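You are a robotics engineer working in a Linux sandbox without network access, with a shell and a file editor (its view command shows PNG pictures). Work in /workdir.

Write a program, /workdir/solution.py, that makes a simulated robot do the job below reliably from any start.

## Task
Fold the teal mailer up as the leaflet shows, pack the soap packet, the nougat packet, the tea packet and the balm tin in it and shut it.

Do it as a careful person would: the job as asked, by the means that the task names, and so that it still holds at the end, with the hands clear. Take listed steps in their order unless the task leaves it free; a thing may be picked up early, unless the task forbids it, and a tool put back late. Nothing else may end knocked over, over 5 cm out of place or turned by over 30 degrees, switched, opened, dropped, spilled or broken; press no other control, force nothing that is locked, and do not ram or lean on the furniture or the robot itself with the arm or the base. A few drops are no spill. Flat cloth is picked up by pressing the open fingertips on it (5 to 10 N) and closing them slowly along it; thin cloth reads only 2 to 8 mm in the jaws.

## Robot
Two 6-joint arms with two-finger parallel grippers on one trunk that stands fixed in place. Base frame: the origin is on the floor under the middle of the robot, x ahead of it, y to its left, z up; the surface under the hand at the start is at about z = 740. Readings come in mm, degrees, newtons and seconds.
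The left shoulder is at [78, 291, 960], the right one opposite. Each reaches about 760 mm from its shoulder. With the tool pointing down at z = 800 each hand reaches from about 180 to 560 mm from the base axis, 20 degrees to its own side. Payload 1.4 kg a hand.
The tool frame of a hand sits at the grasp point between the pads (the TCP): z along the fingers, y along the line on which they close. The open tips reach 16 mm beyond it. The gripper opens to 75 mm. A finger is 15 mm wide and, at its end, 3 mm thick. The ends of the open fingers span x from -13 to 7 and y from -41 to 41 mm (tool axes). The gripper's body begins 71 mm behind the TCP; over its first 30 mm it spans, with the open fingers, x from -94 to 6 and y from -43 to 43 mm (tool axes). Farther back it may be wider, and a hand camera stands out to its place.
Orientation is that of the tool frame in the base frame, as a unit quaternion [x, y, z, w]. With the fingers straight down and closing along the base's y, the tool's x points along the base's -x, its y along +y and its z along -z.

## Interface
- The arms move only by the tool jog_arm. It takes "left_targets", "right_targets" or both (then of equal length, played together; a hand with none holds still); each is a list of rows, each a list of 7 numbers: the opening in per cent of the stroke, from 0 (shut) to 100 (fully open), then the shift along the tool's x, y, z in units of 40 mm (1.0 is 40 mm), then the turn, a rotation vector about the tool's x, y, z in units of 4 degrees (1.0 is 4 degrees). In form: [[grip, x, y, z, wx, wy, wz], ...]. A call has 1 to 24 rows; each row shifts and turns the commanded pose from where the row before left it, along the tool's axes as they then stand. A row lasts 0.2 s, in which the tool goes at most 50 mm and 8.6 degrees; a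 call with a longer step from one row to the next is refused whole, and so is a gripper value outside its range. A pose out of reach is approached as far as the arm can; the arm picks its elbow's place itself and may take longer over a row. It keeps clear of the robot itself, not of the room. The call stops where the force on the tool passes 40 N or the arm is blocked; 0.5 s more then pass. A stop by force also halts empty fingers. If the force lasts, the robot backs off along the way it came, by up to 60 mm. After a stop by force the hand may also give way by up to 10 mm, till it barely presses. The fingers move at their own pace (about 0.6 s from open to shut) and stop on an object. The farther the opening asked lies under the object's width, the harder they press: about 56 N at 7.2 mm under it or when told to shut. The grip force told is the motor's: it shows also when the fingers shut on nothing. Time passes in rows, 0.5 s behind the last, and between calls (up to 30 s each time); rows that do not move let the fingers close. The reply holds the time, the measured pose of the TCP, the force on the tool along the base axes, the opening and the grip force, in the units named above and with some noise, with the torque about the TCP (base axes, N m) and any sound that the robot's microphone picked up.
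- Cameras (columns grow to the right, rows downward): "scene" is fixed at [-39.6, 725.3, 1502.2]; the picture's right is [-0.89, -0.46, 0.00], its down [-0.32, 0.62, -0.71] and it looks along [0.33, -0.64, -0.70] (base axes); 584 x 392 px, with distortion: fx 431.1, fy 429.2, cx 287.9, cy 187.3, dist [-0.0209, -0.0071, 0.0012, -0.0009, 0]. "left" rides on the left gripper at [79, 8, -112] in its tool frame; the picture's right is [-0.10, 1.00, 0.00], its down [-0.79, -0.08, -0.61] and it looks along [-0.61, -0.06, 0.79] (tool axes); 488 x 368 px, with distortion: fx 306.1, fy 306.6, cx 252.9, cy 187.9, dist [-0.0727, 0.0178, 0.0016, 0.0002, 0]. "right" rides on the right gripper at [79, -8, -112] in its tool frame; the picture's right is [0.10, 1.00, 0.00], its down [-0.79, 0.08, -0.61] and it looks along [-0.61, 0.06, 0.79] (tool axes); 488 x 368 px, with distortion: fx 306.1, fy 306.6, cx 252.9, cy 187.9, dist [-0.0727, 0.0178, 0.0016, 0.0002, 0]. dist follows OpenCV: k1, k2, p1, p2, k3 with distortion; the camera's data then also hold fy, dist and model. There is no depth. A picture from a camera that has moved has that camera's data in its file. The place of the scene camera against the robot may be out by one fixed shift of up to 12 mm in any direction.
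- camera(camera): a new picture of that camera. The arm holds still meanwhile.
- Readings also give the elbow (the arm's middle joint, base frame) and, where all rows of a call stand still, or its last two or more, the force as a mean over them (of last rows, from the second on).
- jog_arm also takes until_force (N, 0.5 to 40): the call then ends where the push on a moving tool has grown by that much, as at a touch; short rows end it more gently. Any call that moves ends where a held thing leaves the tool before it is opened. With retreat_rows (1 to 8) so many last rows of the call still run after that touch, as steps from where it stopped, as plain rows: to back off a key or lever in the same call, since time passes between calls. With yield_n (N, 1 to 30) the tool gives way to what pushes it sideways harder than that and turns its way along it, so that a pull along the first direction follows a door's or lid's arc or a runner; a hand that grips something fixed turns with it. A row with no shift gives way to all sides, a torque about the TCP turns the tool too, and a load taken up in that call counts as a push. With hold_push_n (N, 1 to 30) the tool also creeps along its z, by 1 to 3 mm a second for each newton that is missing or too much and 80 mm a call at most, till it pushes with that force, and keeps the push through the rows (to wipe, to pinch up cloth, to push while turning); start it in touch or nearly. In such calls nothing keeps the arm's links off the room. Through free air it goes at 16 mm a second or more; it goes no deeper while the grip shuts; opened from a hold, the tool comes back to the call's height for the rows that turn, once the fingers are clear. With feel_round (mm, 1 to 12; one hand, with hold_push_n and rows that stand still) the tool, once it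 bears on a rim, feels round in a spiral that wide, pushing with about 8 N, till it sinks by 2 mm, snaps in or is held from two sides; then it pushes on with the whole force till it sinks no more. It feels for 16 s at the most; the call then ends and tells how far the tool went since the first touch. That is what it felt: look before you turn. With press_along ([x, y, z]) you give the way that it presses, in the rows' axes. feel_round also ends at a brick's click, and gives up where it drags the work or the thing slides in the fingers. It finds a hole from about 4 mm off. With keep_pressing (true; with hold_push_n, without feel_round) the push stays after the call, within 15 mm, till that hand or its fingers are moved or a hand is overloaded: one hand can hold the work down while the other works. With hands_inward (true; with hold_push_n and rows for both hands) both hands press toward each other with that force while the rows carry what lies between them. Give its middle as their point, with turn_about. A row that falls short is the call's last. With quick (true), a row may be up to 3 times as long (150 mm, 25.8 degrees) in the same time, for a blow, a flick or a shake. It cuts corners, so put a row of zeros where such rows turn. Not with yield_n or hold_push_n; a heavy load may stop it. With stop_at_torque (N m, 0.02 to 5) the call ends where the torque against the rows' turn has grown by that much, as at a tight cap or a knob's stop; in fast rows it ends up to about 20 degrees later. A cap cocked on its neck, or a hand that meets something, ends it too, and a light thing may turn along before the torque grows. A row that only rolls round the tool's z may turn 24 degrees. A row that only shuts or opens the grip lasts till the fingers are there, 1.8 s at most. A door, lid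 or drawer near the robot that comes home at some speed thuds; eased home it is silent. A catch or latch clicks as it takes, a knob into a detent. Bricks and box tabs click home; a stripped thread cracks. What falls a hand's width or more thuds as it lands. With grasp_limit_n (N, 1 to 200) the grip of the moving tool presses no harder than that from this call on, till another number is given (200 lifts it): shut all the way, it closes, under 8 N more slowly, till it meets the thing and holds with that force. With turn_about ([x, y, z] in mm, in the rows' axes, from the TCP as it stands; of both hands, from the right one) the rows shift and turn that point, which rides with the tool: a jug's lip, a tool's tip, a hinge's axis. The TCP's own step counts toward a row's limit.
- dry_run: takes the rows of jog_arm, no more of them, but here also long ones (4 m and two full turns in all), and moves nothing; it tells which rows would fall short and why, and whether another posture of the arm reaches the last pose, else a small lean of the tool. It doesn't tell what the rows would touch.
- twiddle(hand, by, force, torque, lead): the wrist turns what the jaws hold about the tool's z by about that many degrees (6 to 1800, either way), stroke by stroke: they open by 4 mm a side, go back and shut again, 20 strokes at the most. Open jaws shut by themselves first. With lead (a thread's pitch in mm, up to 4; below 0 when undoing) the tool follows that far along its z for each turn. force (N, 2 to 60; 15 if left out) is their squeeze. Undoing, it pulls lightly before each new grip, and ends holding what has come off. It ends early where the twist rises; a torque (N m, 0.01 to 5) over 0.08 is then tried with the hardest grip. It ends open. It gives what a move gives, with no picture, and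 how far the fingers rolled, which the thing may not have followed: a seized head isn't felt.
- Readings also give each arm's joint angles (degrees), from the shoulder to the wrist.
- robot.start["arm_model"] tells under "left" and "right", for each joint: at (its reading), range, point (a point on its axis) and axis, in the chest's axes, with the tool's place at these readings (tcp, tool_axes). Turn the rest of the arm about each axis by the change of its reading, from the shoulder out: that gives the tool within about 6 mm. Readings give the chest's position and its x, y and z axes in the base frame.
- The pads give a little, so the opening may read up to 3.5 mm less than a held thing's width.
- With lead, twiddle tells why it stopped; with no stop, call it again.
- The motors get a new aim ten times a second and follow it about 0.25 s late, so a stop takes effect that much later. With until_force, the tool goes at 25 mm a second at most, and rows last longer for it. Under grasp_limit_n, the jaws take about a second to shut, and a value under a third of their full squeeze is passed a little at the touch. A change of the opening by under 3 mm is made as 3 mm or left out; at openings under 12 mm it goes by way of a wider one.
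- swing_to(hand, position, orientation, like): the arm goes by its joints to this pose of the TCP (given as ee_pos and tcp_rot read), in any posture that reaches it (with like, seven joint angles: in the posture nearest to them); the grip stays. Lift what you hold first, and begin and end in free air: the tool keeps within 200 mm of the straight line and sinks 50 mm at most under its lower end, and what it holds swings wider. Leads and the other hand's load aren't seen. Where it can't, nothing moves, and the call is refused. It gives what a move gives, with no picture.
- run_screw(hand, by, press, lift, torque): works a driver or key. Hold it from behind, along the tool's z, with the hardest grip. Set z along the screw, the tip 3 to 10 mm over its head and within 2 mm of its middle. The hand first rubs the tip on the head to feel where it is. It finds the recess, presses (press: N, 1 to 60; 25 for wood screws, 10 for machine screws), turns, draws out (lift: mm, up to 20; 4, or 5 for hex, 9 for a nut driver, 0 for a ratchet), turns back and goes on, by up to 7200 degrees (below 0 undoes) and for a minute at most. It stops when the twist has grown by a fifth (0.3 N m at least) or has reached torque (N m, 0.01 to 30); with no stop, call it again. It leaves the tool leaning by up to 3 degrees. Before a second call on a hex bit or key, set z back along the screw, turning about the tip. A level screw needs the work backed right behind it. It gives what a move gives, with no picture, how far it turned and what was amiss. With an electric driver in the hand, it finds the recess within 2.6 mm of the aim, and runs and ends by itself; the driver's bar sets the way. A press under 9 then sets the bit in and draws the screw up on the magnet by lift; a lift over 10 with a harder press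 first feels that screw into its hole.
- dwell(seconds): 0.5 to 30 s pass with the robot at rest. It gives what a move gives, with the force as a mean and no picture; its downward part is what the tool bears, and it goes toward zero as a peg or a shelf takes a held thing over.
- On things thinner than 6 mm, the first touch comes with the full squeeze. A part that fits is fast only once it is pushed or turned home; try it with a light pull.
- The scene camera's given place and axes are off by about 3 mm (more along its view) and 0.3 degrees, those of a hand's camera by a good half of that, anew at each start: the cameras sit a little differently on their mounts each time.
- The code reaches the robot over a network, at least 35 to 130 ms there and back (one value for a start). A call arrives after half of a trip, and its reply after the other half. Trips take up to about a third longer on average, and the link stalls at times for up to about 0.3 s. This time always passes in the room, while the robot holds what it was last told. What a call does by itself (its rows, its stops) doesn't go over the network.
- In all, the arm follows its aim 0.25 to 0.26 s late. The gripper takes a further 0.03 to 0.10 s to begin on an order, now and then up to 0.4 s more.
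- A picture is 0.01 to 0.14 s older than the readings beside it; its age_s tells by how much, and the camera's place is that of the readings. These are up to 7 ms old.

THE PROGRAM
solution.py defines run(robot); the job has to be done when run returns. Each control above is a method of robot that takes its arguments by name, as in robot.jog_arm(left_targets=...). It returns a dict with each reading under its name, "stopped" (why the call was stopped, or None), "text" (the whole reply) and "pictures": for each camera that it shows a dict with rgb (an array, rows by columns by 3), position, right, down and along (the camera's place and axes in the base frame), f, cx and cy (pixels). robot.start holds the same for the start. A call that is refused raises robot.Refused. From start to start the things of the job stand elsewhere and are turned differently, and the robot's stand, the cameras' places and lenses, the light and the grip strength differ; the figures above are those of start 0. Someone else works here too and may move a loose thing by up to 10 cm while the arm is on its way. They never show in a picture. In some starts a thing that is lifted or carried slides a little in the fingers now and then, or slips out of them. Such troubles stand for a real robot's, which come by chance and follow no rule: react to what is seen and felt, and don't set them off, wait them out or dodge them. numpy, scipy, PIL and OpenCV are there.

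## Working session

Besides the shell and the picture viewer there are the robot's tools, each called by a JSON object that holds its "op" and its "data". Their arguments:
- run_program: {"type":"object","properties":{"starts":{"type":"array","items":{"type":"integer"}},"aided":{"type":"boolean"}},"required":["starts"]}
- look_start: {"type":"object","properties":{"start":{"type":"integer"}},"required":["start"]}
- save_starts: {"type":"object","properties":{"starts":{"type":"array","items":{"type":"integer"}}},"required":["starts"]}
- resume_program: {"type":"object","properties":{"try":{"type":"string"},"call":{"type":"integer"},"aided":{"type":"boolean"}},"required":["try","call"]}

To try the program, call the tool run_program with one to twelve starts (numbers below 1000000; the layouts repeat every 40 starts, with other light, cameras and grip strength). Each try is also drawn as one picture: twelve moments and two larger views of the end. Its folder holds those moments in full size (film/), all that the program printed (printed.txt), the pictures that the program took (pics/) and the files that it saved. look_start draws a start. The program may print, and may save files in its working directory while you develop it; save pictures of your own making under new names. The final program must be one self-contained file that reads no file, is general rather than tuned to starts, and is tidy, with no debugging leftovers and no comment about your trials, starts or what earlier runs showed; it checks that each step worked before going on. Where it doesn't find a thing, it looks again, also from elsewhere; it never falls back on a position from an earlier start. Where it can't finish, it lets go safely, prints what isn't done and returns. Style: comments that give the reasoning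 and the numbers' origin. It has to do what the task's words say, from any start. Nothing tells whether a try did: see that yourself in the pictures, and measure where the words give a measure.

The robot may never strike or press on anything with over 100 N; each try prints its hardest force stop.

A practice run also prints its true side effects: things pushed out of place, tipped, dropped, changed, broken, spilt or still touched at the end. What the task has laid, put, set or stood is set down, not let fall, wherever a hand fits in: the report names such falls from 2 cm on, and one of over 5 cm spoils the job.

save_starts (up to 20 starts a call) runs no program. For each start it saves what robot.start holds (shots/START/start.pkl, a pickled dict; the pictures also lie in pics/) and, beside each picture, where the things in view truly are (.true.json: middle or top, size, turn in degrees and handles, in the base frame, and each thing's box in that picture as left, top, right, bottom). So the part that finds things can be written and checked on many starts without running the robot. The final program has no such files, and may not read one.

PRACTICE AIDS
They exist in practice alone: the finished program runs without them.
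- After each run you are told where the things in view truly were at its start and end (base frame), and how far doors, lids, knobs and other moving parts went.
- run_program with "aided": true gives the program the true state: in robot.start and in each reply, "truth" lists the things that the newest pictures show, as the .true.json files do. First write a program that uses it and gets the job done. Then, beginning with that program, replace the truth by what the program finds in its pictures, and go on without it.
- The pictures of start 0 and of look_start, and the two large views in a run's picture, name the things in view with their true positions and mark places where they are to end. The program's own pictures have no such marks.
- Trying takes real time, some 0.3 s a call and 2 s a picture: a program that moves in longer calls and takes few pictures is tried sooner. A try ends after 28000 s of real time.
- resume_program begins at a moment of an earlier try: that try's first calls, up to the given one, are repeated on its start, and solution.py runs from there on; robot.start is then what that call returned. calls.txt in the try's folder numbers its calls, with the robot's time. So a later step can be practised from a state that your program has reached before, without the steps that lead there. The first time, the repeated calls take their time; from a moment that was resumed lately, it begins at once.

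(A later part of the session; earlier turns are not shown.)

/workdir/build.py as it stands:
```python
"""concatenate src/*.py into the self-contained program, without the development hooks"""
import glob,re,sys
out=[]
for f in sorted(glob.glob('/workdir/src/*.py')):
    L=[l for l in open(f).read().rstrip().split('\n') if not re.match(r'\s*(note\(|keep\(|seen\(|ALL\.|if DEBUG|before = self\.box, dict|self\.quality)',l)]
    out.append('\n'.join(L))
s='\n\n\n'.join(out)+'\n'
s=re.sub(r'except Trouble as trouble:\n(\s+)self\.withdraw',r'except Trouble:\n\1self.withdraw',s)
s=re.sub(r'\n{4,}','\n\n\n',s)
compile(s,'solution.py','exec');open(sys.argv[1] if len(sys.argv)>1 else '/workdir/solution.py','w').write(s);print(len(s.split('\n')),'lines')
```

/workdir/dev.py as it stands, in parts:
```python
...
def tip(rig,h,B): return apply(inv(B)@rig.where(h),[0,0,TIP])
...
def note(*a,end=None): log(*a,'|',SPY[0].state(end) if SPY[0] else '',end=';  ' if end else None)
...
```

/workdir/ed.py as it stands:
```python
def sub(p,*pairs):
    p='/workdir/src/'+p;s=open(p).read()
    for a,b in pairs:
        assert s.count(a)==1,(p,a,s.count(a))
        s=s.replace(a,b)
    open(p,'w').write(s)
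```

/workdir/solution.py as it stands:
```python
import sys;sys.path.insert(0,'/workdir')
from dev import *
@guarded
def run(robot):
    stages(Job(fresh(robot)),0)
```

```bash
cd /workdir && grep -n "heights" -B30 -A25 src/j_job.py | sed -n 1,140p; grep -n "def press_home" -A40 src/h_lid.py
```

```text
245-            self.face_robot()
246-            packed.clear()
247-            packed.update(self.look_inside())
248-            return len(packed) == len(things)
249-
250-        self.persist("not all things are in the mailer", step, all_in, self.see, tries=6)
251-
252-    def fold_wings(self):
253-        for hand in (RIGHT, LEFT):
254-            def step():
255-                self.hold_front(other(hand))
256-                self.wing(hand)
257-                self.let_go(other(hand))
258-
259-            self.face_robot()
260-            self.fold(hand + " wing", 84, step)
261-
262-    def close_lid(self):
263-        def bend_tuck():
264-            self.face_robot()
265-            self.hold_front(RIGHT)
266-            self.tuck(LEFT)
267-            self.let_go(RIGHT)
268-
269-        def shut():
270-            self.face_robot()
271-            self.shut(LEFT)
272-
273-        self.fold("tuck", 50, bend_tuck)
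274-        self.fold("lid", 81, shut)
275:        heights = [np.inf]
276-        # A shut lid's top is 60 mm high; the height felt is good to about 5 mm.
277:        self.persist("the lid won't go home", lambda: heights.append(self.press_home(LEFT)),
278:                     lambda: heights[-1] < 70 and self.angles["lid"] > 85, lambda: self.see("lid"), tries=3)
152:    def press_home(self, hand):
153-        """The tuck rubs on the front wall, so the last millimetres take a firm push close behind it.
154-        Gives the height at which the finger bears on the lid."""
155-        rot, force = hand_down(180, 15, 180), 24
156-        self.stow(other(hand))
157-        self.rig.travel({hand: self.own(hand, (0, -38, 125), rot)}, {hand: 0})
158-        self.press(hand, self.own(hand, (0, -38, 62), rot), force)
159-        height = self.tip(hand)[2] + FLEX * force
160-        note('home', self.tip(hand), self.rig.force(hand), round(height, 1))
161-        self.rise(hand)
162-        note('off')
163-        return height
```

```bash
cd /workdir && cat > e8.py <<'EOF'
from ed import sub
sub('h_lid.py',
("""        Gives the height at which the finger bears on the lid.\"\"\"
""","""        Gives the height that the fingertip reads while it bears on the lid.\"\"\"
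"""),
("height = self.tip(hand)[2] + FLEX * force\n        note('home'","height = self.tip(hand)[2]\n        note('home'"))
sub('j_job.py',
("        # A shut lid's top is 60 mm high; the height felt is good to about 5 mm.\n",
 "        # A shut lid's top is 60 mm high, and a tip that presses reads some millimetres lower than it is, as the\n        # arm gives. So a reading of 60 or more means that the lid stands proud.\n"),
("heights[-1] < 70","heights[-1] < 60"))
EOF
python e8.py && python build.py && python lint.py; wc -l solution.py; cp solution.py bak/solution_125.py; cp -r src bak/src_125; grep -n "note(\|print(" solution.py | head -20
```

```text
2427 lines
unused ['run']
twice []
2426 solution.py
2424:            print(f"Stopped because {why}. Not done: {', '.join(what for what, _ in steps[index:])}.")
2426:    print("The mailer is folded, packed and shut.")
```

{"op": "run_program", "data": {"starts": [30,31,32,33,34,35,36,37,38,39]}}

```text
start 30: the program ran to its end; ended at 1804 s after 1097 calls; force stops 1, the hardest at 50 N; side effects: none; picture: runs/125_start30/film.png
truly, at the start (base frame, mm): teal mailer middle [485.0, -80.0, 741.0], turned -117.0 degrees; soap packet middle [414.0, 153.0, 751.0], turned 66.0 degrees; teal mailer inside top [488.0, -82.0, 743.0], turned -117.0 degrees; nougat packet middle [668.0, 181.0, 750.0], turned -177.0 degrees; tea packet middle [608.0, -344.0, 751.0], turned -141.0 degrees; balm tin middle [531.0, -495.0, 751.0], turned 113.0 degrees; teal mailer right front ear middle [355.0, -149.0, 741.0], turned to -0.0 degrees (shut 90.0, open 0.0); teal mailer right inner wall middle [398.0, -251.0, 741.0], turned to 0.0 degrees (shut 90.0, open 0.0); teal mailer right wall top middle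 [412.0, -223.0, 741.0], turned to 0.0 degrees (shut 90.0, open 0.0); teal mailer right outer wall middle [427.0, -194.0, 741.0], turned to -0.0 degrees (shut 90.0, open 0.0); teal mailer right back ear middle [506.0, -225.0, 741.0], turned to 0.0 degrees (shut 90.0, open 0.0); teal mailer front wall middle [408.0, -41.0, 741.0], turned to 0.0 degrees (shut 90.0, open 0.0); teal mailer back wall middle [561.0, -119.0, 741.0], turned to -0.0 degrees (shut 90.0, open 0.0); teal mailer right lid wing middle [588.0, -253.0, 741.0], turned to 0.0 degrees (shut 90.0, open 0.0); teal mailer left front ear middle [463.0, 65.0, 741.0], turned to -0.0 degrees (shut 90.0, open 0.0); teal mailer lid middle [636.0, -156.0, 741.0], turned to -0.0 degrees (shut 90.0, open 0.0)
truly, at the end (base frame, mm): teal mailer right wall top middle [439.0, -86.0, 799.0], turned to 93.8 degrees (shut 90.0, open 0.0); teal mailer left wall top middle [457.0, 103.0, 800.0], turned to 86.7 degrees (shut 90.0, open 0.0); teal mailer right outer wall middle [438.0, -90.0, 771.0], turned to 89.5 degrees (shut 90.0, open 0.0); teal mailer right lid wing middle [440.0, -74.0, 776.0], turned to 102.3 degrees (shut 90.0, open 0.0); teal mailer right inner wall middle [439.0, -83.0, 771.0], turned to 85.5 degrees (shut 90.0, open 0.0); teal mailer left lid wing middle [457.0, 91.0, 776.0], turned to 102.2 degrees (shut 90.0, open 0.0); teal mailer left outer wall middle [458.0, 107.0, 771.0], turned to 89.5 degrees (shut 90.0, open 0.0); teal mailer left inner wall middle [457.0, 99.0, 771.0], turned to 92.6 degrees (shut 90.0, open 0.0); teal mailer front wall middle [391.0, 14.0, 770.0], turned to 89.4 degrees (shut 90.0, open 0.0); teal mailer tuck flap middle [394.0, 14.0, 769.0], turned to 88.1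 degrees (shut 90.0, open 0.0); teal mailer lid middle [449.0, 8.0, 797.0], turned to 91.4 degrees (shut 90.0, open 0.0); teal mailer back wall middle [504.0, 3.0, 771.0], turned to 91.0 degrees (shut 90.0, open 0.0)
truly, parts that move: teal mailer right front ear turns from 90 (shut) to 0 (open) degrees: -0 at the start, -13 to 138.7 on the way, 89.5 at the end; teal mailer right inner wall turns from 90 (shut) to 0 (open) degrees: 0 at the start, -0.1 to 111.4 on the way, 85.5 at the end; teal mailer right wall top turns from 90 (shut) to 0 (open) degrees: 0 at the start, -0.1 to 95 on the way, 93.8 at the end; teal mailer right outer wall turns from 90 (shut) to 0 (open) degrees: -0 at the start, -0.1 to 90.4 on the way, 89.5 at the end; teal mailer right back ear turns from 90 (shut) to 0 (open) degrees: 0 at the start, -4 to 126.8 on the way, 89.5 at the end; teal mailer front wall turns from 90 (shut) to 0 (open) degrees: 0 at the start, 0 to 141 on the way, 89.4 at the end; teal mailer back wall turns from 90 (shut) to 0 (open) degrees: -0 at the start, -0 to 136.7 on the way, 91 at the end; teal mailer right lid wing turns from 90 (shut) to 0 (open) degrees: 0 at the start, -1.5 to 172 on the way, 102.3 at the end
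The mailer is folded, packed and shut.

start 31: the program ran to its end; ended at 1750 s after 1028 calls; force stops 0; side effects: none; picture: runs/125_start31/film.png
truly, at the start (base frame, mm): teal mailer middle [426.0, -58.0, 741.0], turned 20.0 degrees; soap packet middle [302.0, 337.0, 751.0], turned 61.0 degrees; teal mailer inside top [425.0, -54.0, 743.0], turned 20.0 degrees; nougat packet middle [437.0, 311.0, 750.0], turned -155.0 degrees; tea packet middle [280.0, -305.0, 751.0], turned -122.0 degrees; balm tin middle [574.0, -414.0, 751.0], turned -3.0 degrees; teal mailer left outer wall middle [306.0, -101.0, 741.0], turned to -0.0 degrees (shut 90.0, open 0.0); teal mailer left wall top middle [275.0, -112.0, 741.0], turned to 0.0 degrees (shut 90.0, open 0.0); teal mailer left front ear middle [342.0, -177.0, 741.0], turned to -0.0 degrees (shut 90.0, open 0.0); teal mailer left inner wall middle [245.0, -122.0, 741.0], turned to 0.0 degrees (shut 90.0, open 0.0); teal mailer left back ear middle [285.0, -19.0, 741.0], turned to 0.0 degrees (shut 90.0, open 0.0); teal mailer lid middle [369.0, 102.0, 741.0], turned to -0.0 degrees (shut 90.0, open 0.0); teal mailer left lid wing middle [266.0, 66.0, 741.0], turned to 0.0 degrees (shut 90.0, open 0.0); teal mailer tuck flap middle [342.0, 177.0, 741.0], turned to -0.0 degrees (shut 90.0, open 0.0); teal mailer front wall middle [455.0, -138.0, 741.0], turned to 0.0 degrees (shut 90.0, open 0.0); teal mailer back wall middle [397.0, 23.0, 741.0], turned to -0.0 degrees (shut 90.0, open 0.0)
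truly, at the end (base frame, mm): teal mailer right wall top middle [449.0, -80.0, 799.0], turned to 91.5 degrees (shut 90.0, open 0.0); teal mailer left wall top middle [457.0, 110.0, 799.0], turned to 91.3 degrees (shut 90.0, open 0.0); teal mailer right outer wall middle [448.0, -84.0, 771.0], turned to 89.5 degrees (shut 90.0, open 0.0); teal mailer right lid wing middle [449.0, -67.0, 778.0], turned to 103.7 degrees (shut 90.0, open 0.0); teal mailer left lid wing middle [456.0, 97.0, 778.0], turned to 102.3 degrees (shut 90.0, open 0.0); teal mailer right inner wall middle [449.0, -76.0, 771.0], turned to 87.8 degrees (shut 90.0, open 0.0); teal mailer left outer wall middle [457.0, 113.0, 771.0], turned to 89.5 degrees (shut 90.0, open 0.0); teal mailer left inner wall middle [457.0, 106.0, 771.0], turned to 88.0 degrees (shut 90.0, open 0.0); teal mailer tuck flap middle [399.0, 17.0, 772.0], turned to 90.0 degrees (shut 90.0, open 0.0); teal mailer front wall middle [396.0, 17.0, 770.0], turned to 89.1 degrees (shut 90.0, open 0.0); teal mailer lid middle [453.0, 15.0, 799.0], turned to 89.6 degrees (shut 90.0, open 0.0); teal mailer back wall middle [509.0, 12.0, 771.0], turned to 91.3 degrees (shut 90.0, open 0.0)
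truly, parts that move: teal mailer left outer wall turns from 90 (shut) to 0 (open) degrees: -0 at the start, -0.1 to 90.3 on the way, 89.5 at the end; teal mailer left wall top turns from 90 (shut) to 0 (open) degrees: 0 at the start, 0 to 98.3 on the way, 91.3 at the end; teal mailer left front ear turns from 90 (shut) to 0 (open) degrees: -0 at the start, -23.8 to 153.1 on the way, 89.5 at the end; teal mailer left inner wall turns from 90 (shut) to 0 (open) degrees: 0 at the start, 0 to 107.6 on the way, 88 at the end; teal mailer left back ear turns from 90 (shut) to 0 (open) degrees: 0 at the start, -1.2 to 164.8 on the way, 89.5 at the end; teal mailer lid turns from 90 (shut) to 0 (open) degrees: -0 at the start, -6.3 to 90.9 on the way, 89.6 at the end; teal mailer left lid wing turns from 90 (shut) to 0 (open) degrees: 0 at the start, -0.7 to 172 on the way, 102.3 at the end; teal mailer tuck flap turns from 90 (shut) to 0 (open) degrees: -0 at the start, -0 to 115.9 on the way, 90 at the end
The mailer is folded, packed and shut.

start 32: the program ran to its end; ended at 1781 s after 1073 calls; force stops 0; side effects: none; picture: runs/125_start32/film.png
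truly, at the start (base frame, mm): teal mailer middle [342.0, -49.0, 741.0], turned -94.0 degrees; soap packet middle [228.0, 213.0, 751.0], turned 91.0 degrees; teal mailer inside top [346.0, -49.0, 743.0], turned -94.0 degrees; nougat packet middle [444.0, 261.0, 750.0], turned 39.0 degrees; tea packet middle [252.0, -363.0, 751.0], turned -118.0 degrees; balm tin middle [225.0, -220.0, 751.0], turned -156.0 degrees; teal mailer left outer wall middle [350.0, 78.0, 741.0], turned to -0.0 degrees (shut 90.0, open 0.0); teal mailer left wall top middle [352.0, 110.0, 741.0], turned to 0.0 degrees (shut 90.0, open 0.0); teal mailer left front ear middle [266.0, 76.0, 741.0], turned to -0.0 degrees (shut 90.0, open 0.0); teal mailer left inner wall middle [354.0, 142.0, 741.0], turned to 0.0 degrees (shut 90.0, open 0.0); teal mailer right inner wall middle [329.0, -240.0, 741.0], turned to 0.0 degrees (shut 90.0, open 0.0); teal mailer right wall top middle [331.0, -209.0, 741.0], turned to 0.0 degrees (shut 90.0, open 0.0); teal mailer left back ear middle [434.0, 65.0, 741.0], turned to 0.0 degrees (shut 90.0, open 0.0); teal mailer right outer wall middle [333.0, -176.0, 741.0], turned to -0.0 degrees (shut 90.0, open 0.0); teal mailer front wall middle [257.0, -44.0, 741.0], turned to 0.0 degrees (shut 90.0, open 0.0); teal mailer right front ear middle [250.0, -163.0, 741.0], turned to -0.0 degrees (shut 90.0, open 0.0)
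truly, at the end (base frame, mm): teal mailer right wall top middle [468.0, -104.0, 800.0], turned to 89.7 degrees (shut 90.0, open 0.0); teal mailer left wall top middle [465.0, 86.0, 799.0], turned to 90.7 degrees (shut 90.0, open 0.0); teal mailer right lid wing middle [467.0, -91.0, 779.0], turned to 103.8 degrees (shut 90.0, open 0.0); teal mailer right outer wall middle [468.0, -108.0, 771.0], turned to 89.5 degrees (shut 90.0, open 0.0); teal mailer right inner wall middle [468.0, -101.0, 771.0], turned to 89.6 degrees (shut 90.0, open 0.0); teal mailer left lid wing middle [465.0, 73.0, 778.0], turned to 102.1 degrees (shut 90.0, open 0.0); teal mailer left outer wall middle [465.0, 89.0, 771.0], turned to 89.5 degrees (shut 90.0, open 0.0); teal mailer left inner wall middle [465.0, 82.0, 771.0], turned to 88.6 degrees (shut 90.0, open 0.0); teal mailer tuck flap middle [413.0, -10.0, 773.0], turned to 90.6 degrees (shut 90.0, open 0.0); teal mailer front wall middle [410.0, -10.0, 770.0], turned to 89.1 degrees (shut 90.0, open 0.0); teal mailer lid middle [467.0, -9.0, 799.0], turned to 89.0 degrees (shut 90.0, open 0.0); teal mailer back wall middle [522.0, -8.0, 771.0], turned to 91.3 degrees (shut 90.0, open 0.0)
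truly, parts that move: teal mailer left outer wall turns from 90 (shut) to 0 (open) degrees: -0 at the start, -0 to 90.4 on the way, 89.5 at the end; teal mailer left wall top turns from 90 (shut) to 0 (open) degrees: 0 at the start, 0 to 99 on the way, 90.7 at the end; teal mailer left front ear turns from 90 (shut) to 0 (open) degrees: -0 at the start, -20.4 to 138.3 on the way, 89.5 at the end; teal mailer left inner wall turns from 90 (shut) to 0 (open) degrees: 0 at the start, -0.1 to 105.9 on the way, 88.6 at the end; teal mailer right inner wall turns from 90 (shut) to 0 (open) degrees: 0 at the start, 0 to 111.8 on the way, 89.6 at the end; teal mailer right wall top turns from 90 (shut) to 0 (open) degrees: 0 at the start, 0 to 91.1 on the way, 89.7 at the end; teal mailer left back ear turns from 90 (shut) to 0 (open) degrees: 0 at the start, -3.5 to 164.8 on the way, 89.5 at the end; teal mailer right outer wall turns from 90 (shut) to 0 (open) degrees: -0 at the start, -0.1 to 90.4 on the way, 89.5 at the end
The mailer is folded, packed and shut.

start 33: the program ran to its end; ended at 1791 s after 1111 calls; force stops 0; side effects: none; picture: runs/125_start33/film.png
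truly, at the start (base frame, mm): teal mailer middle [372.0, 63.0, 741.0], turned -96.0 degrees; soap packet middle [440.0, 346.0, 751.0], turned -28.0 degrees; teal mailer inside top [376.0, 63.0, 743.0], turned -96.0 degrees; nougat packet middle [306.0, 327.0, 750.0], turned -6.0 degrees; tea packet middle [557.0, -250.0, 751.0], turned -76.0 degrees; balm tin middle [380.0, -212.0, 751.0], turned -138.0 degrees; teal mailer left front ear middle [302.0, 192.0, 741.0], turned to -0.0 degrees (shut 90.0, open 0.0); teal mailer left wall top middle [390.0, 222.0, 741.0], turned to 0.0 degrees (shut 90.0, open 0.0); teal mailer left outer wall middle [386.0, 190.0, 741.0], turned to -0.0 degrees (shut 90.0, open 0.0); teal mailer left inner wall middle [394.0, 254.0, 741.0], turned to 0.0 degrees (shut 90.0, open 0.0); teal mailer front wall middle [288.0, 73.0, 741.0], turned to 0.0 degrees (shut 90.0, open 0.0); teal mailer right front ear middle [275.0, -46.0, 741.0], turned to -0.0 degrees (shut 90.0, open 0.0); teal mailer left back ear middle [469.0, 173.0, 741.0], turned to 0.0 degrees (shut 90.0, open 0.0); teal mailer right outer wall middle [358.0, -63.0, 741.0], turned to -0.0 degrees (shut 90.0, open 0.0); teal mailer right wall top middle [355.0, -95.0, 741.0], turned to 0.0 degrees (shut 90.0, open 0.0); teal mailer right inner wall middle [351.0, -127.0, 741.0], turned to 0.0 degrees (shut 90.0, open 0.0)
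truly, at the end (base frame, mm): teal mailer left wall top middle [454.0, 116.0, 800.0], turned to 89.6 degrees (shut 90.0, open 0.0); teal mailer right wall top middle [452.0, -74.0, 799.0], turned to 93.4 degrees (shut 90.0, open 0.0); teal mailer left lid wing middle [453.0, 103.0, 778.0], turned to 102.1 degrees (shut 90.0, open 0.0); teal mailer left outer wall middle [454.0, 119.0, 771.0], turned to 89.5 degrees (shut 90.0, open 0.0); teal mailer right outer wall middle [452.0, -78.0, 771.0], turned to 89.5 degrees (shut 90.0, open 0.0); teal mailer right lid wing middle [451.0, -61.0, 779.0], turned to 105.0 degrees (shut 90.0, open 0.0); teal mailer left inner wall middle [454.0, 112.0, 771.0], turned to 89.6 degrees (shut 90.0, open 0.0); teal mailer right inner wall middle [452.0, -70.0, 771.0], turned to 85.8 degrees (shut 90.0, open 0.0); teal mailer tuck flap middle [399.0, 21.0, 773.0], turned to 90.5 degrees (shut 90.0, open 0.0); teal mailer front wall middle [396.0, 21.0, 770.0], turned to 89.1 degrees (shut 90.0, open 0.0); teal mailer lid middle [453.0, 21.0, 799.0], turned to 89.1 degrees (shut 90.0, open 0.0); teal mailer back wall middle [509.0, 20.0, 771.0], turned to 91.3 degrees (shut 90.0, open 0.0)
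truly, parts that move: teal mailer left front ear turns from 90 (shut) to 0 (open) degrees: -0 at the start, -20.6 to 136.3 on the way, 89.5 at the end; teal mailer left wall top turns from 90 (shut) to 0 (open) degrees: 0 at the start, -0.2 to 98.2 on the way, 89.6 at the end; teal mailer left outer wall turns from 90 (shut) to 0 (open) degrees: -0 at the start, -0 to 90.3 on the way, 89.5 at the end; teal mailer left inner wall turns from 90 (shut) to 0 (open) degrees: 0 at the start, -0.1 to 105.3 on the way, 89.6 at the end; teal mailer front wall turns from 90 (shut) to 0 (open) degrees: 0 at the start, 0 to 143.7 on the way, 89.1 at the end; teal mailer right front ear turns from 90 (shut) to 0 (open) degrees: -0 at the start, -20.6 to 136 on the way, 89.5 at the end; teal mailer left back ear turns from 90 (shut) to 0 (open) degrees: 0 at the start, -5.1 to 160.5 on the way, 89.5 at the end; teal mailer right outer wall turns from 90 (shut) to 0 (open) degrees: -0 at the start, -0.1 to 90.4 on the way, 89.5 at the end
The mailer is folded, packed and shut.

start 34: the program ran to its end; ended at 1666 s after 1030 calls; force stops 0; side effects: none; picture: runs/125_start34/film.png
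truly, at the start (base frame, mm): teal mailer middle [446.0, -81.0, 741.0], turned -130.0 degrees; soap packet middle [304.0, 131.0, 751.0], turned 19.0 degrees; teal mailer inside top [449.0, -84.0, 743.0], turned -130.0 degrees; nougat packet middle [527.0, 242.0, 750.0], turned 71.0 degrees; tea packet middle [302.0, -340.0, 751.0], turned 145.0 degrees; balm tin middle [560.0, -461.0, 751.0], turned 44.0 degrees; teal mailer right inner wall middle [322.0, -227.0, 741.0], turned to 0.0 degrees (shut 90.0, open 0.0); teal mailer right wall top middle [343.0, -203.0, 741.0], turned to 0.0 degrees (shut 90.0, open 0.0); teal mailer right outer wall middle [363.0, -178.0, 741.0], turned to -0.0 degrees (shut 90.0, open 0.0); teal mailer right front ear middle [304.0, -118.0, 741.0], turned to -0.0 degrees (shut 90.0, open 0.0); teal mailer right back ear middle [433.0, -227.0, 741.0], turned to 0.0 degrees (shut 90.0, open 0.0); teal mailer right lid wing middle [506.0, -274.0, 741.0], turned to 0.0 degrees (shut 90.0, open 0.0); teal mailer front wall middle [381.0, -26.0, 741.0], turned to 0.0 degrees (shut 90.0, open 0.0); teal mailer back wall middle [511.0, -136.0, 741.0], turned to -0.0 degrees (shut 90.0, open 0.0); teal mailer lid middle [575.0, -191.0, 741.0], turned to -0.0 degrees (shut 90.0, open 0.0); teal mailer tuck flap middle [636.0, -243.0, 741.0], turned to -0.0 degrees (shut 90.0, open 0.0)
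truly, at the end (base frame, mm): teal mailer left wall top middle [459.0, 95.0, 799.0], turned to 91.0 degrees (shut 90.0, open 0.0); teal mailer right wall top middle [436.0, -95.0, 799.0], turned to 93.6 degrees (shut 90.0, open 0.0); teal mailer left lid wing middle [457.0, 82.0, 778.0], turned to 102.3 degrees (shut 90.0, open 0.0); teal mailer left outer wall middle [459.0, 98.0, 771.0], turned to 89.5 degrees (shut 90.0, open 0.0); teal mailer left inner wall middle [458.0, 91.0, 771.0], turned to 88.3 degrees (shut 90.0, open 0.0); teal mailer right outer wall middle [436.0, -98.0, 771.0], turned to 89.5 degrees (shut 90.0, open 0.0); teal mailer right lid wing middle [437.0, -81.0, 778.0], turned to 104.2 degrees (shut 90.0, open 0.0); teal mailer right inner wall middle [437.0, -91.0, 771.0], turned to 85.7 degrees (shut 90.0, open 0.0); teal mailer tuck flap middle [394.0, 6.0, 772.0], turned to 90.0 degrees (shut 90.0, open 0.0); teal mailer front wall middle [391.0, 7.0, 770.0], turned to 89.1 degrees (shut 90.0, open 0.0); teal mailer lid middle [448.0, 0.0, 799.0], turned to 89.6 degrees (shut 90.0, open 0.0); teal mailer back wall middle [503.0, -7.0, 771.0], turned to 91.3 degrees (shut 90.0, open 0.0)
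truly, parts that move: teal mailer right inner wall turns from 90 (shut) to 0 (open) degrees: 0 at the start, -0.1 to 111.3 on the way, 85.7 at the end; teal mailer right wall top turns from 90 (shut) to 0 (open) degrees: 0 at the start, 0 to 96.7 on the way, 93.6 at the end; teal mailer right outer wall turns from 90 (shut) to 0 (open) degrees: -0 at the start, -0.1 to 90.4 on the way, 89.5 at the end; teal mailer right front ear turns from 90 (shut) to 0 (open) degrees: -0 at the start, -5.8 to 137 on the way, 89.5 at the end; teal mailer right back ear turns from 90 (shut) to 0 (open) degrees: 0 at the start, -0.9 to 126.8 on the way, 89.5 at the end; teal mailer right lid wing turns from 90 (shut) to 0 (open) degrees: 0 at the start, -0.2 to 172 on the way, 104.2 at the end; teal mailer front wall turns from 90 (shut) to 0 (open) degrees: 0 at the start, 0 to 137.6 on the way, 89.1 at the end; teal mailer back wall turns from 90 (shut) to 0 (open) degrees: -0 at the start, -0 to 139 on the way, 91.3 at the end
The mailer is folded, packed and shut.

start 35: the program ran to its end; ended at 1939 s after 1163 calls; force stops 0; side effects: none; picture: runs/125_start35/film.png
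truly, at the start (base frame, mm): teal mailer middle [401.0, -45.0, 741.0], turned 110.0 degrees; soap packet middle [409.0, 281.0, 751.0], turned -147.0 degrees; teal mailer inside top [398.0, -46.0, 743.0], turned 110.0 degrees; nougat packet middle [544.0, 204.0, 750.0], turned 59.0 degrees; tea packet middle [604.0, -360.0, 751.0], turned 85.0 degrees; balm tin middle [495.0, -382.0, 751.0], turned 107.0 degrees; teal mailer right inner wall middle [335.0, 135.0, 741.0], turned to 0.0 degrees (shut 90.0, open 0.0); teal mailer right wall top middle [346.0, 105.0, 741.0], turned to 0.0 degrees (shut 90.0, open 0.0); teal mailer right outer wall middle [357.0, 74.0, 741.0], turned to -0.0 degrees (shut 90.0, open 0.0); teal mailer right back ear middle [281.0, 38.0, 741.0], turned to 0.0 degrees (shut 90.0, open 0.0); teal mailer right front ear middle [439.0, 97.0, 741.0], turned to -0.0 degrees (shut 90.0, open 0.0); teal mailer left lid wing middle [279.0, -206.0, 741.0], turned to 0.0 degrees (shut 90.0, open 0.0); teal mailer back wall middle [321.0, -75.0, 741.0], turned to -0.0 degrees (shut 90.0, open 0.0); teal mailer left back ear middle [364.0, -187.0, 741.0], turned to 0.0 degrees (shut 90.0, open 0.0); teal mailer lid middle [243.0, -104.0, 741.0], turned to -0.0 degrees (shut 90.0, open 0.0); teal mailer right lid wing middle [204.0, -3.0, 741.0], turned to 0.0 degrees (shut 90.0, open 0.0)
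truly, at the end (base frame, mm): teal mailer left wall top middle [465.0, 102.0, 800.0], turned to 89.7 degrees (shut 90.0, open 0.0); teal mailer right wall top middle [460.0, -89.0, 799.0], turned to 93.7 degrees (shut 90.0, open 0.0); teal mailer left lid wing middle [464.0, 89.0, 778.0], turned to 103.2 degrees (shut 90.0, open 0.0); teal mailer left outer wall middle [465.0, 105.0, 771.0], turned to 89.5 degrees (shut 90.0, open 0.0); teal mailer right outer wall middle [460.0, -92.0, 771.0], turned to 89.5 degrees (shut 90.0, open 0.0); teal mailer right lid wing middle [460.0, -75.0, 779.0], turned to 105.9 degrees (shut 90.0, open 0.0); teal mailer left inner wall middle [465.0, 98.0, 771.0], turned to 89.6 degrees (shut 90.0, open 0.0); teal mailer right inner wall middle [460.0, -85.0, 771.0], turned to 85.6 degrees (shut 90.0, open 0.0); teal mailer tuck flap middle [408.0, 8.0, 773.0], turned to 90.4 degrees (shut 90.0, open 0.0); teal mailer front wall middle [405.0, 8.0, 770.0], turned to 89.1 degrees (shut 90.0, open 0.0); teal mailer lid middle [463.0, 6.0, 799.0], turned to 89.2 degrees (shut 90.0, open 0.0); teal mailer back wall middle [518.0, 5.0, 771.0], turned to 91.3 degrees (shut 90.0, open 0.0)
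truly, parts that move: teal mailer right inner wall turns from 90 (shut) to 0 (open) degrees: 0 at the start, -0.1 to 112.3 on the way, 85.6 at the end; teal mailer right wall top turns from 90 (shut) to 0 (open) degrees: 0 at the start, 0 to 95 on the way, 93.7 at the end; teal mailer right outer wall turns from 90 (shut) to 0 (open) degrees: -0 at the start, -0 to 90.4 on the way, 89.5 at the end; teal mailer right back ear turns from 90 (shut) to 0 (open) degrees: 0 at the start, -10.7 to 130.4 on the way, 89.5 at the end; teal mailer right front ear turns from 90 (shut) to 0 (open) degrees: -0 at the start, -12 to 134.7 on the way, 89.5 at the end; teal mailer left lid wing turns from 90 (shut) to 0 (open) degrees: 0 at the start, -5.1 to 172 on the way, 103.2 at the end; teal mailer back wall turns from 90 (shut) to 0 (open) degrees: -0 at the start, -0 to 139.9 on the way, 91.3 at the end; teal mailer left back ear turns from 90 (shut) to 0 (open) degrees: 0 at the start, -0.8 to 165.1 on the way, 89.5 at the end
The mailer is folded, packed and shut.

start 36: the program ran to its end; ended at 2025 s after 1239 calls; force stops 0; side effects: none; picture: runs/125_start36/film.png
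truly, at the start (base frame, mm): teal mailer middle [384.0, 97.0, 741.0], turned 163.0 degrees; soap packet middle [359.0, 306.0, 751.0], turned -79.0 degrees; teal mailer inside top [383.0, 93.0, 743.0], turned 163.0 degrees; nougat packet middle [434.0, 308.0, 750.0], turned -57.0 degrees; tea packet middle [284.0, -372.0, 751.0], turned -50.0 degrees; balm tin middle [436.0, -339.0, 751.0], turned 122.0 degrees; teal mailer tuck flap middle [311.0, -142.0, 741.0], turned to -0.0 degrees (shut 90.0, open 0.0); teal mailer lid middle [335.0, -65.0, 741.0], turned to -0.0 degrees (shut 90.0, open 0.0); teal mailer right lid wing middle [231.0, -34.0, 741.0], turned to 0.0 degrees (shut 90.0, open 0.0); teal mailer left lid wing middle [438.0, -98.0, 741.0], turned to 0.0 degrees (shut 90.0, open 0.0); teal mailer right outer wall middle [263.0, 134.0, 741.0], turned to -0.0 degrees (shut 90.0, open 0.0); teal mailer right front ear middle [295.0, 212.0, 741.0], turned to -0.0 degrees (shut 90.0, open 0.0); teal mailer back wall middle [359.0, 15.0, 741.0], turned to -0.0 degrees (shut 90.0, open 0.0); teal mailer right wall top middle [232.0, 144.0, 741.0], turned to -0.0 degrees (shut 90.0, open 0.0); teal mailer right inner wall middle [201.0, 153.0, 741.0], turned to 0.0 degrees (shut 90.0, open 0.0); teal mailer front wall middle [410.0, 178.0, 741.0], turned to 0.0 degrees (shut 90.0, open 0.0)
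truly, at the end (base frame, mm): teal mailer left wall top middle [466.0, 100.0, 800.0], turned to 84.4 degrees (shut 90.0, open 0.0); teal mailer right wall top middle [464.0, -90.0, 799.0], turned to 93.6 degrees (shut 90.0, open 0.0); teal mailer left lid wing middle [466.0, 88.0, 778.0], turned to 102.3 degrees (shut 90.0, open 0.0); teal mailer left outer wall middle [466.0, 104.0, 771.0], turned to 89.5 degrees (shut 90.0, open 0.0); teal mailer left inner wall middle [466.0, 96.0, 772.0], turned to 94.9 degrees (shut 90.0, open 0.0); teal mailer right lid wing middle [464.0, -77.0, 778.0], turned to 103.2 degrees (shut 90.0, open 0.0); teal mailer right outer wall middle [464.0, -93.0, 771.0], turned to 89.5 degrees (shut 90.0, open 0.0); teal mailer right inner wall middle [464.0, -86.0, 771.0], turned to 85.7 degrees (shut 90.0, open 0.0); teal mailer tuck flap middle [411.0, 6.0, 773.0], turned to 90.5 degrees (shut 90.0, open 0.0); teal mailer front wall middle [408.0, 6.0, 770.0], turned to 89.1 degrees (shut 90.0, open 0.0); teal mailer lid middle [465.0, 5.0, 799.0], turned to 89.1 degrees (shut 90.0, open 0.0); teal mailer back wall middle [521.0, 5.0, 771.0], turned to 91.3 degrees (shut 90.0, open 0.0)
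truly, parts that move: teal mailer tuck flap turns from 90 (shut) to 0 (open) degrees: -0 at the start, -0 to 115.9 on the way, 90.5 at the end; teal mailer lid turns from 90 (shut) to 0 (open) degrees: -0 at the start, -6.4 to 90.3 on the way, 89.1 at the end; teal mailer right lid wing turns from 90 (shut) to 0 (open) degrees: 0 at the start, -1.8 to 172 on the way, 103.2 at the end; teal mailer left lid wing turns from 90 (shut) to 0 (open) degrees: 0 at the start, -1.4 to 172 on the way, 102.3 at the end; teal mailer right outer wall turns from 90 (shut) to 0 (open) degrees: -0 at the start, -0.1 to 90.5 on the way, 89.5 at the end; teal mailer right front ear turns from 90 (shut) to 0 (open) degrees: -0 at the start, -13.7 to 133.7 on the way, 89.5 at the end; teal mailer back wall turns from 90 (shut) to 0 (open) degrees: -0 at the start, -0.1 to 136.3 on the way, 91.3 at the end; teal mailer right wall top turns from 90 (shut) to 0 (open) degrees: -0 at the start, -0 to 98 on the way, 93.6 at the end
The mailer is folded, packed and shut.

start 37: the program ran to its end; ended at 1696 s after 997 calls; force stops 0; side effects: none; picture: runs/125_start37/film.png
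truly, at the start (base frame, mm): teal mailer middle [424.0, -17.0, 741.0], turned -58.0 degrees; soap packet middle [357.0, 286.0, 751.0], turned 28.0 degrees; teal mailer inside top [428.0, -15.0, 743.0], turned -58.0 degrees; nougat packet middle [494.0, 298.0, 750.0], turned -106.0 degrees; tea packet middle [339.0, -477.0, 751.0], turned 126.0 degrees; balm tin middle [516.0, -405.0, 751.0], turned -86.0 degrees; teal mailer left outer wall middle [356.0, 91.0, 741.0], turned to -0.0 degrees (shut 90.0, open 0.0); teal mailer left wall top middle [339.0, 118.0, 741.0], turned to 0.0 degrees (shut 90.0, open 0.0); teal mailer left front ear middle [289.0, 39.0, 741.0], turned to -0.0 degrees (shut 90.0, open 0.0); teal mailer right front ear middle [417.0, -163.0, 741.0], turned to -0.0 degrees (shut 90.0, open 0.0); teal mailer left inner wall middle [322.0, 145.0, 741.0], turned to 0.0 degrees (shut 90.0, open 0.0); teal mailer front wall middle [352.0, -63.0, 741.0], turned to 0.0 degrees (shut 90.0, open 0.0); teal mailer left back ear middle [431.0, 129.0, 741.0], turned to 0.0 degrees (shut 90.0, open 0.0); teal mailer right outer wall middle [492.0, -125.0, 741.0], turned to -0.0 degrees (shut 90.0, open 0.0); teal mailer right wall top middle [510.0, -152.0, 741.0], turned to 0.0 degrees (shut 90.0, open 0.0); teal mailer right inner wall middle [527.0, -179.0, 741.0], turned to 0.0 degrees (shut 90.0, open 0.0)
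truly, at the end (base frame, mm): teal mailer right wall top middle [467.0, -94.0, 799.0], turned to 93.6 degrees (shut 90.0, open 0.0); teal mailer left wall top middle [464.0, 96.0, 799.0], turned to 93.5 degrees (shut 90.0, open 0.0); teal mailer right lid wing middle [466.0, -79.0, 778.0], turned to 108.5 degrees (shut 90.0, open 0.0); teal mailer right outer wall middle [467.0, -97.0, 771.0], turned to 89.5 degrees (shut 90.0, open 0.0); teal mailer left lid wing middle [464.0, 84.0, 778.0], turned to 102.3 degrees (shut 90.0, open 0.0); teal mailer left outer wall middle [464.0, 100.0, 771.0], turned to 89.5 degrees (shut 90.0, open 0.0); teal mailer right inner wall middle [467.0, -90.0, 771.0], turned to 85.7 degrees (shut 90.0, open 0.0); teal mailer left inner wall middle [464.0, 93.0, 771.0], turned to 85.8 degrees (shut 90.0, open 0.0); teal mailer tuck flap middle [411.0, 0.0, 772.0], turned to 90.0 degrees (shut 90.0, open 0.0); teal mailer front wall middle [408.0, 0.0, 770.0], turned to 89.1 degrees (shut 90.0, open 0.0); teal mailer lid middle [466.0, 1.0, 799.0], turned to 89.6 degrees (shut 90.0, open 0.0); teal mailer back wall middle [521.0, 2.0, 771.0], turned to 91.3 degrees (shut 90.0, open 0.0)
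truly, parts that move: teal mailer left outer wall turns from 90 (shut) to 0 (open) degrees: -0 at the start, -0.1 to 90.4 on the way, 89.5 at the end; teal mailer left wall top turns from 90 (shut) to 0 (open) degrees: 0 at the start, -0.9 to 99 on the way, 93.5 at the end; teal mailer left front ear turns from 90 (shut) to 0 (open) degrees: -0 at the start, -18.1 to 153.2 on the way, 89.5 at the end; teal mailer right front ear turns from 90 (shut) to 0 (open) degrees: -0 at the start, -18.1 to 134.7 on the way, 89.5 at the end; teal mailer left inner wall turns from 90 (shut) to 0 (open) degrees: 0 at the start, 0 to 107.3 on the way, 85.8 at the end; teal mailer front wall turns from 90 (shut) to 0 (open) degrees: 0 at the start, -0.1 to 142.8 on the way, 89.1 at the end; teal mailer left back ear turns from 90 (shut) to 0 (open) degrees: 0 at the start, -9.7 to 162.4 on the way, 89.5 at the end; teal mailer right outer wall turns from 90 (shut) to 0 (open) degrees: -0 at the start, -0.1 to 90.4 on the way, 89.5 at the end
The mailer is folded, packed and shut.

start 38: the program ran to its end; ended at 331 s after 227 calls; force stops 0; side effects: none; picture: runs/125_start38/film.png
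truly, at the start (base frame, mm): teal mailer middle [313.0, 206.0, 741.0], turned 41.0 degrees; teal mailer inside top [310.0, 209.0, 743.0], turned 41.0 degrees; tea packet middle [579.0, 1.0, 751.0], turned -85.0 degrees; balm tin middle [266.0, -37.0, 751.0], turned 133.0 degrees; teal mailer right back ear middle [348.0, 349.0, 741.0], turned to 0.0 degrees (shut 90.0, open 0.0); teal mailer right lid wing middle [283.0, 406.0, 741.0], turned to 0.0 degrees (shut 90.0, open 0.0); teal mailer left front ear middle [277.0, 64.0, 741.0], turned to -0.0 degrees (shut 90.0, open 0.0); teal mailer right outer wall middle [409.0, 290.0, 741.0], turned to -0.0 degrees (shut 90.0, open 0.0); teal mailer right wall top middle [433.0, 311.0, 741.0], turned to 0.0 degrees (shut 90.0, open 0.0); teal mailer back wall middle [256.0, 271.0, 741.0], turned to -0.0 degrees (shut 90.0, open 0.0); teal mailer right inner wall middle [457.0, 332.0, 741.0], turned to 0.0 degrees (shut 90.0, open 0.0); teal mailer left wall top middle [192.0, 102.0, 741.0], turned to 0.0 degrees (shut 90.0, open 0.0); teal mailer left outer wall middle [216.0, 123.0, 741.0], turned to -0.0 degrees (shut 90.0, open 0.0); teal mailer lid middle [202.0, 335.0, 741.0], turned to -0.0 degrees (shut 90.0, open 0.0); teal mailer left inner wall middle [168.0, 81.0, 741.0], turned to 0.0 degrees (shut 90.0, open 0.0); leaflet middle [522.0, 494.0, 873.0], turned -45.0 degrees
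truly, at the end (base frame, mm): teal mailer middle [313.0, 206.0, 741.0], turned 41.0 degrees; teal mailer inside top [310.0, 209.0, 743.0], turned 41.0 degrees; tea packet middle [579.0, 1.0, 751.0], turned -85.0 degrees; balm tin middle [266.0, -37.0, 751.0], turned 133.0 degrees; teal mailer right back ear middle [348.0, 349.0, 741.0], turned to 0.0 degrees (shut 90.0, open 0.0); teal mailer back wall middle [256.0, 271.0, 741.0], turned to -0.0 degrees (shut 90.0, open 0.0); teal mailer right outer wall middle [409.0, 290.0, 741.0], turned to -0.0 degrees (shut 90.0, open 0.0); teal mailer right wall top middle [433.0, 311.0, 741.0], turned to 0.0 degrees (shut 90.0, open 0.0); teal mailer right lid wing middle [283.0, 406.0, 741.0], turned to 0.0 degrees (shut 90.0, open 0.0); teal mailer right inner wall middle [457.0, 332.0, 741.0], turned to 0.0 degrees (shut 90.0, open 0.0); teal mailer right front ear middle [458.0, 221.0, 741.0], turned to -0.0 degrees (shut 90.0, open 0.0); teal mailer lid middle [202.0, 335.0, 741.0], turned to -0.0 degrees (shut 90.0, open 0.0); teal mailer front wall middle [368.0, 142.0, 741.0], turned to 0.0 degrees (shut 90.0, open 0.0); teal mailer left back ear middle [167.0, 192.0, 741.0], turned to 0.0 degrees (shut 90.0, open 0.0); teal mailer left outer wall middle [216.0, 123.0, 741.0], turned to -0.0 degrees (shut 90.0, open 0.0); leaflet middle [522.0, 494.0, 873.0], turned -45.0 degrees
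truly, parts that move: teal mailer right back ear turns from 90 (shut) to 0 (open) degrees: 0 at the start, 0 to 0 on the way, 0 at the end; teal mailer right lid wing turns from 90 (shut) to 0 (open) degrees: 0 at the start, 0 to 0 on the way, 0 at the end; teal mailer left front ear turns from 90 (shut) to 0 (open) degrees: -0 at the start, -0 to -0 on the way, -0 at the end; teal mailer right outer wall turns from 90 (shut) to 0 (open) degrees: -0 at the start, -0 to -0 on the way, -0 at the end; teal mailer right wall top turns from 90 (shut) to 0 (open) degrees: 0 at the start, 0 to 0 on the way, 0 at the end; teal mailer back wall turns from 90 (shut) to 0 (open) degrees: -0 at the start, -0 to -0 on the way, -0 at the end; teal mailer right inner wall turns from 90 (shut) to 0 (open) degrees: 0 at the start, 0 to 0 on the way, 0 at the end; teal mailer left wall top turns from 90 (shut) to 0 (open) degrees: 0 at the start, 0 to 0 on the way, 0 at the end
Stopped because the balm tin is still in the way. Not done: move the things out of the way, lay the blank ready, measure it again, stand the back wall up, stand the front wall up, fold the ears in, stand the outer side walls up, lock the inner walls, pack the four things, fold the lid's wings, shut the lid.

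start 39: the program ran to its end; ended at 1710 s after 1037 calls; force stops 0; side effects: none; picture: runs/125_start39/film.png
truly, at the start (base frame, mm): teal mailer middle [490.0, 123.0, 741.0], turned 116.0 degrees; soap packet middle [332.0, 455.0, 751.0], turned 138.0 degrees; nougat packet middle [460.0, 397.0, 750.0], turned -156.0 degrees; tea packet middle [361.0, -196.0, 751.0], turned 73.0 degrees; balm tin middle [543.0, -195.0, 751.0], turned 79.0 degrees; teal mailer tuck flap middle [265.0, 15.0, 741.0], turned to -0.0 degrees (shut 90.0, open 0.0); teal mailer right back ear middle [362.0, 195.0, 741.0], turned to 0.0 degrees (shut 90.0, open 0.0); teal mailer right lid wing middle [290.0, 147.0, 741.0], turned to 0.0 degrees (shut 90.0, open 0.0); teal mailer right wall top middle [421.0, 267.0, 741.0], turned to 0.0 degrees (shut 90.0, open 0.0); teal mailer right inner wall middle [407.0, 296.0, 741.0], turned to 0.0 degrees (shut 90.0, open 0.0); teal mailer right outer wall middle [435.0, 238.0, 741.0], turned to -0.0 degrees (shut 90.0, open 0.0); teal mailer left lid wing middle [383.0, -48.0, 741.0], turned to 0.0 degrees (shut 90.0, open 0.0); teal mailer lid middle [337.0, 50.0, 741.0], turned to -0.0 degrees (shut 90.0, open 0.0); teal mailer back wall middle [413.0, 86.0, 741.0], turned to -0.0 degrees (shut 90.0, open 0.0); teal mailer right front ear middle [514.0, 268.0, 741.0], turned to -0.0 degrees (shut 90.0, open 0.0); teal mailer left back ear middle [466.0, -21.0, 741.0], turned to 0.0 degrees (shut 90.0, open 0.0)
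truly, at the end (base frame, mm): teal mailer right wall top middle [462.0, -96.0, 799.0], turned to 93.5 degrees (shut 90.0, open 0.0); teal mailer left wall top middle [471.0, 94.0, 799.0], turned to 92.8 degrees (shut 90.0, open 0.0); teal mailer left lid wing middle [470.0, 81.0, 778.0], turned to 103.0 degrees (shut 90.0, open 0.0); teal mailer right lid wing middle [462.0, -82.0, 779.0], turned to 105.3 degrees (shut 90.0, open 0.0); teal mailer right outer wall middle [462.0, -100.0, 771.0], turned to 89.5 degrees (shut 90.0, open 0.0); teal mailer left outer wall middle [471.0, 97.0, 771.0], turned to 89.5 degrees (shut 90.0, open 0.0); teal mailer right inner wall middle [462.0, -92.0, 771.0], turned to 85.8 degrees (shut 90.0, open 0.0); teal mailer left inner wall middle [471.0, 90.0, 771.0], turned to 86.5 degrees (shut 90.0, open 0.0); teal mailer tuck flap middle [413.0, 1.0, 773.0], turned to 90.5 degrees (shut 90.0, open 0.0); teal mailer front wall middle [410.0, 1.0, 770.0], turned to 89.1 degrees (shut 90.0, open 0.0); teal mailer lid middle [467.0, -1.0, 799.0], turned to 89.1 degrees (shut 90.0, open 0.0); teal mailer back wall middle [522.0, -4.0, 771.0], turned to 91.3 degrees (shut 90.0, open 0.0)
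truly, parts that move: teal mailer tuck flap turns from 90 (shut) to 0 (open) degrees: -0 at the start, -0 to 115.9 on the way, 90.5 at the end; teal mailer right back ear turns from 90 (shut) to 0 (open) degrees: 0 at the start, -1 to 126.3 on the way, 89.5 at the end; teal mailer right lid wing turns from 90 (shut) to 0 (open) degrees: 0 at the start, -1 to 172 on the way, 105.3 at the end; teal mailer right wall top turns from 90 (shut) to 0 (open) degrees: 0 at the start, -0.4 to 94.6 on the way, 93.5 at the end; teal mailer right inner wall turns from 90 (shut) to 0 (open) degrees: 0 at the start, 0 to 104.3 on the way, 85.8 at the end; teal mailer right outer wall turns from 90 (shut) to 0 (open) degrees: -0 at the start, -0 to 90.4 on the way, 89.5 at the end; teal mailer left lid wing turns from 90 (shut) to 0 (open) degrees: 0 at the start, -0.4 to 172 on the way, 103 at the end; teal mailer lid turns from 90 (shut) to 0 (open) degrees: -0 at the start, -6.2 to 90.2 on the way, 89.1 at the end
The mailer is folded, packed and shut.
```

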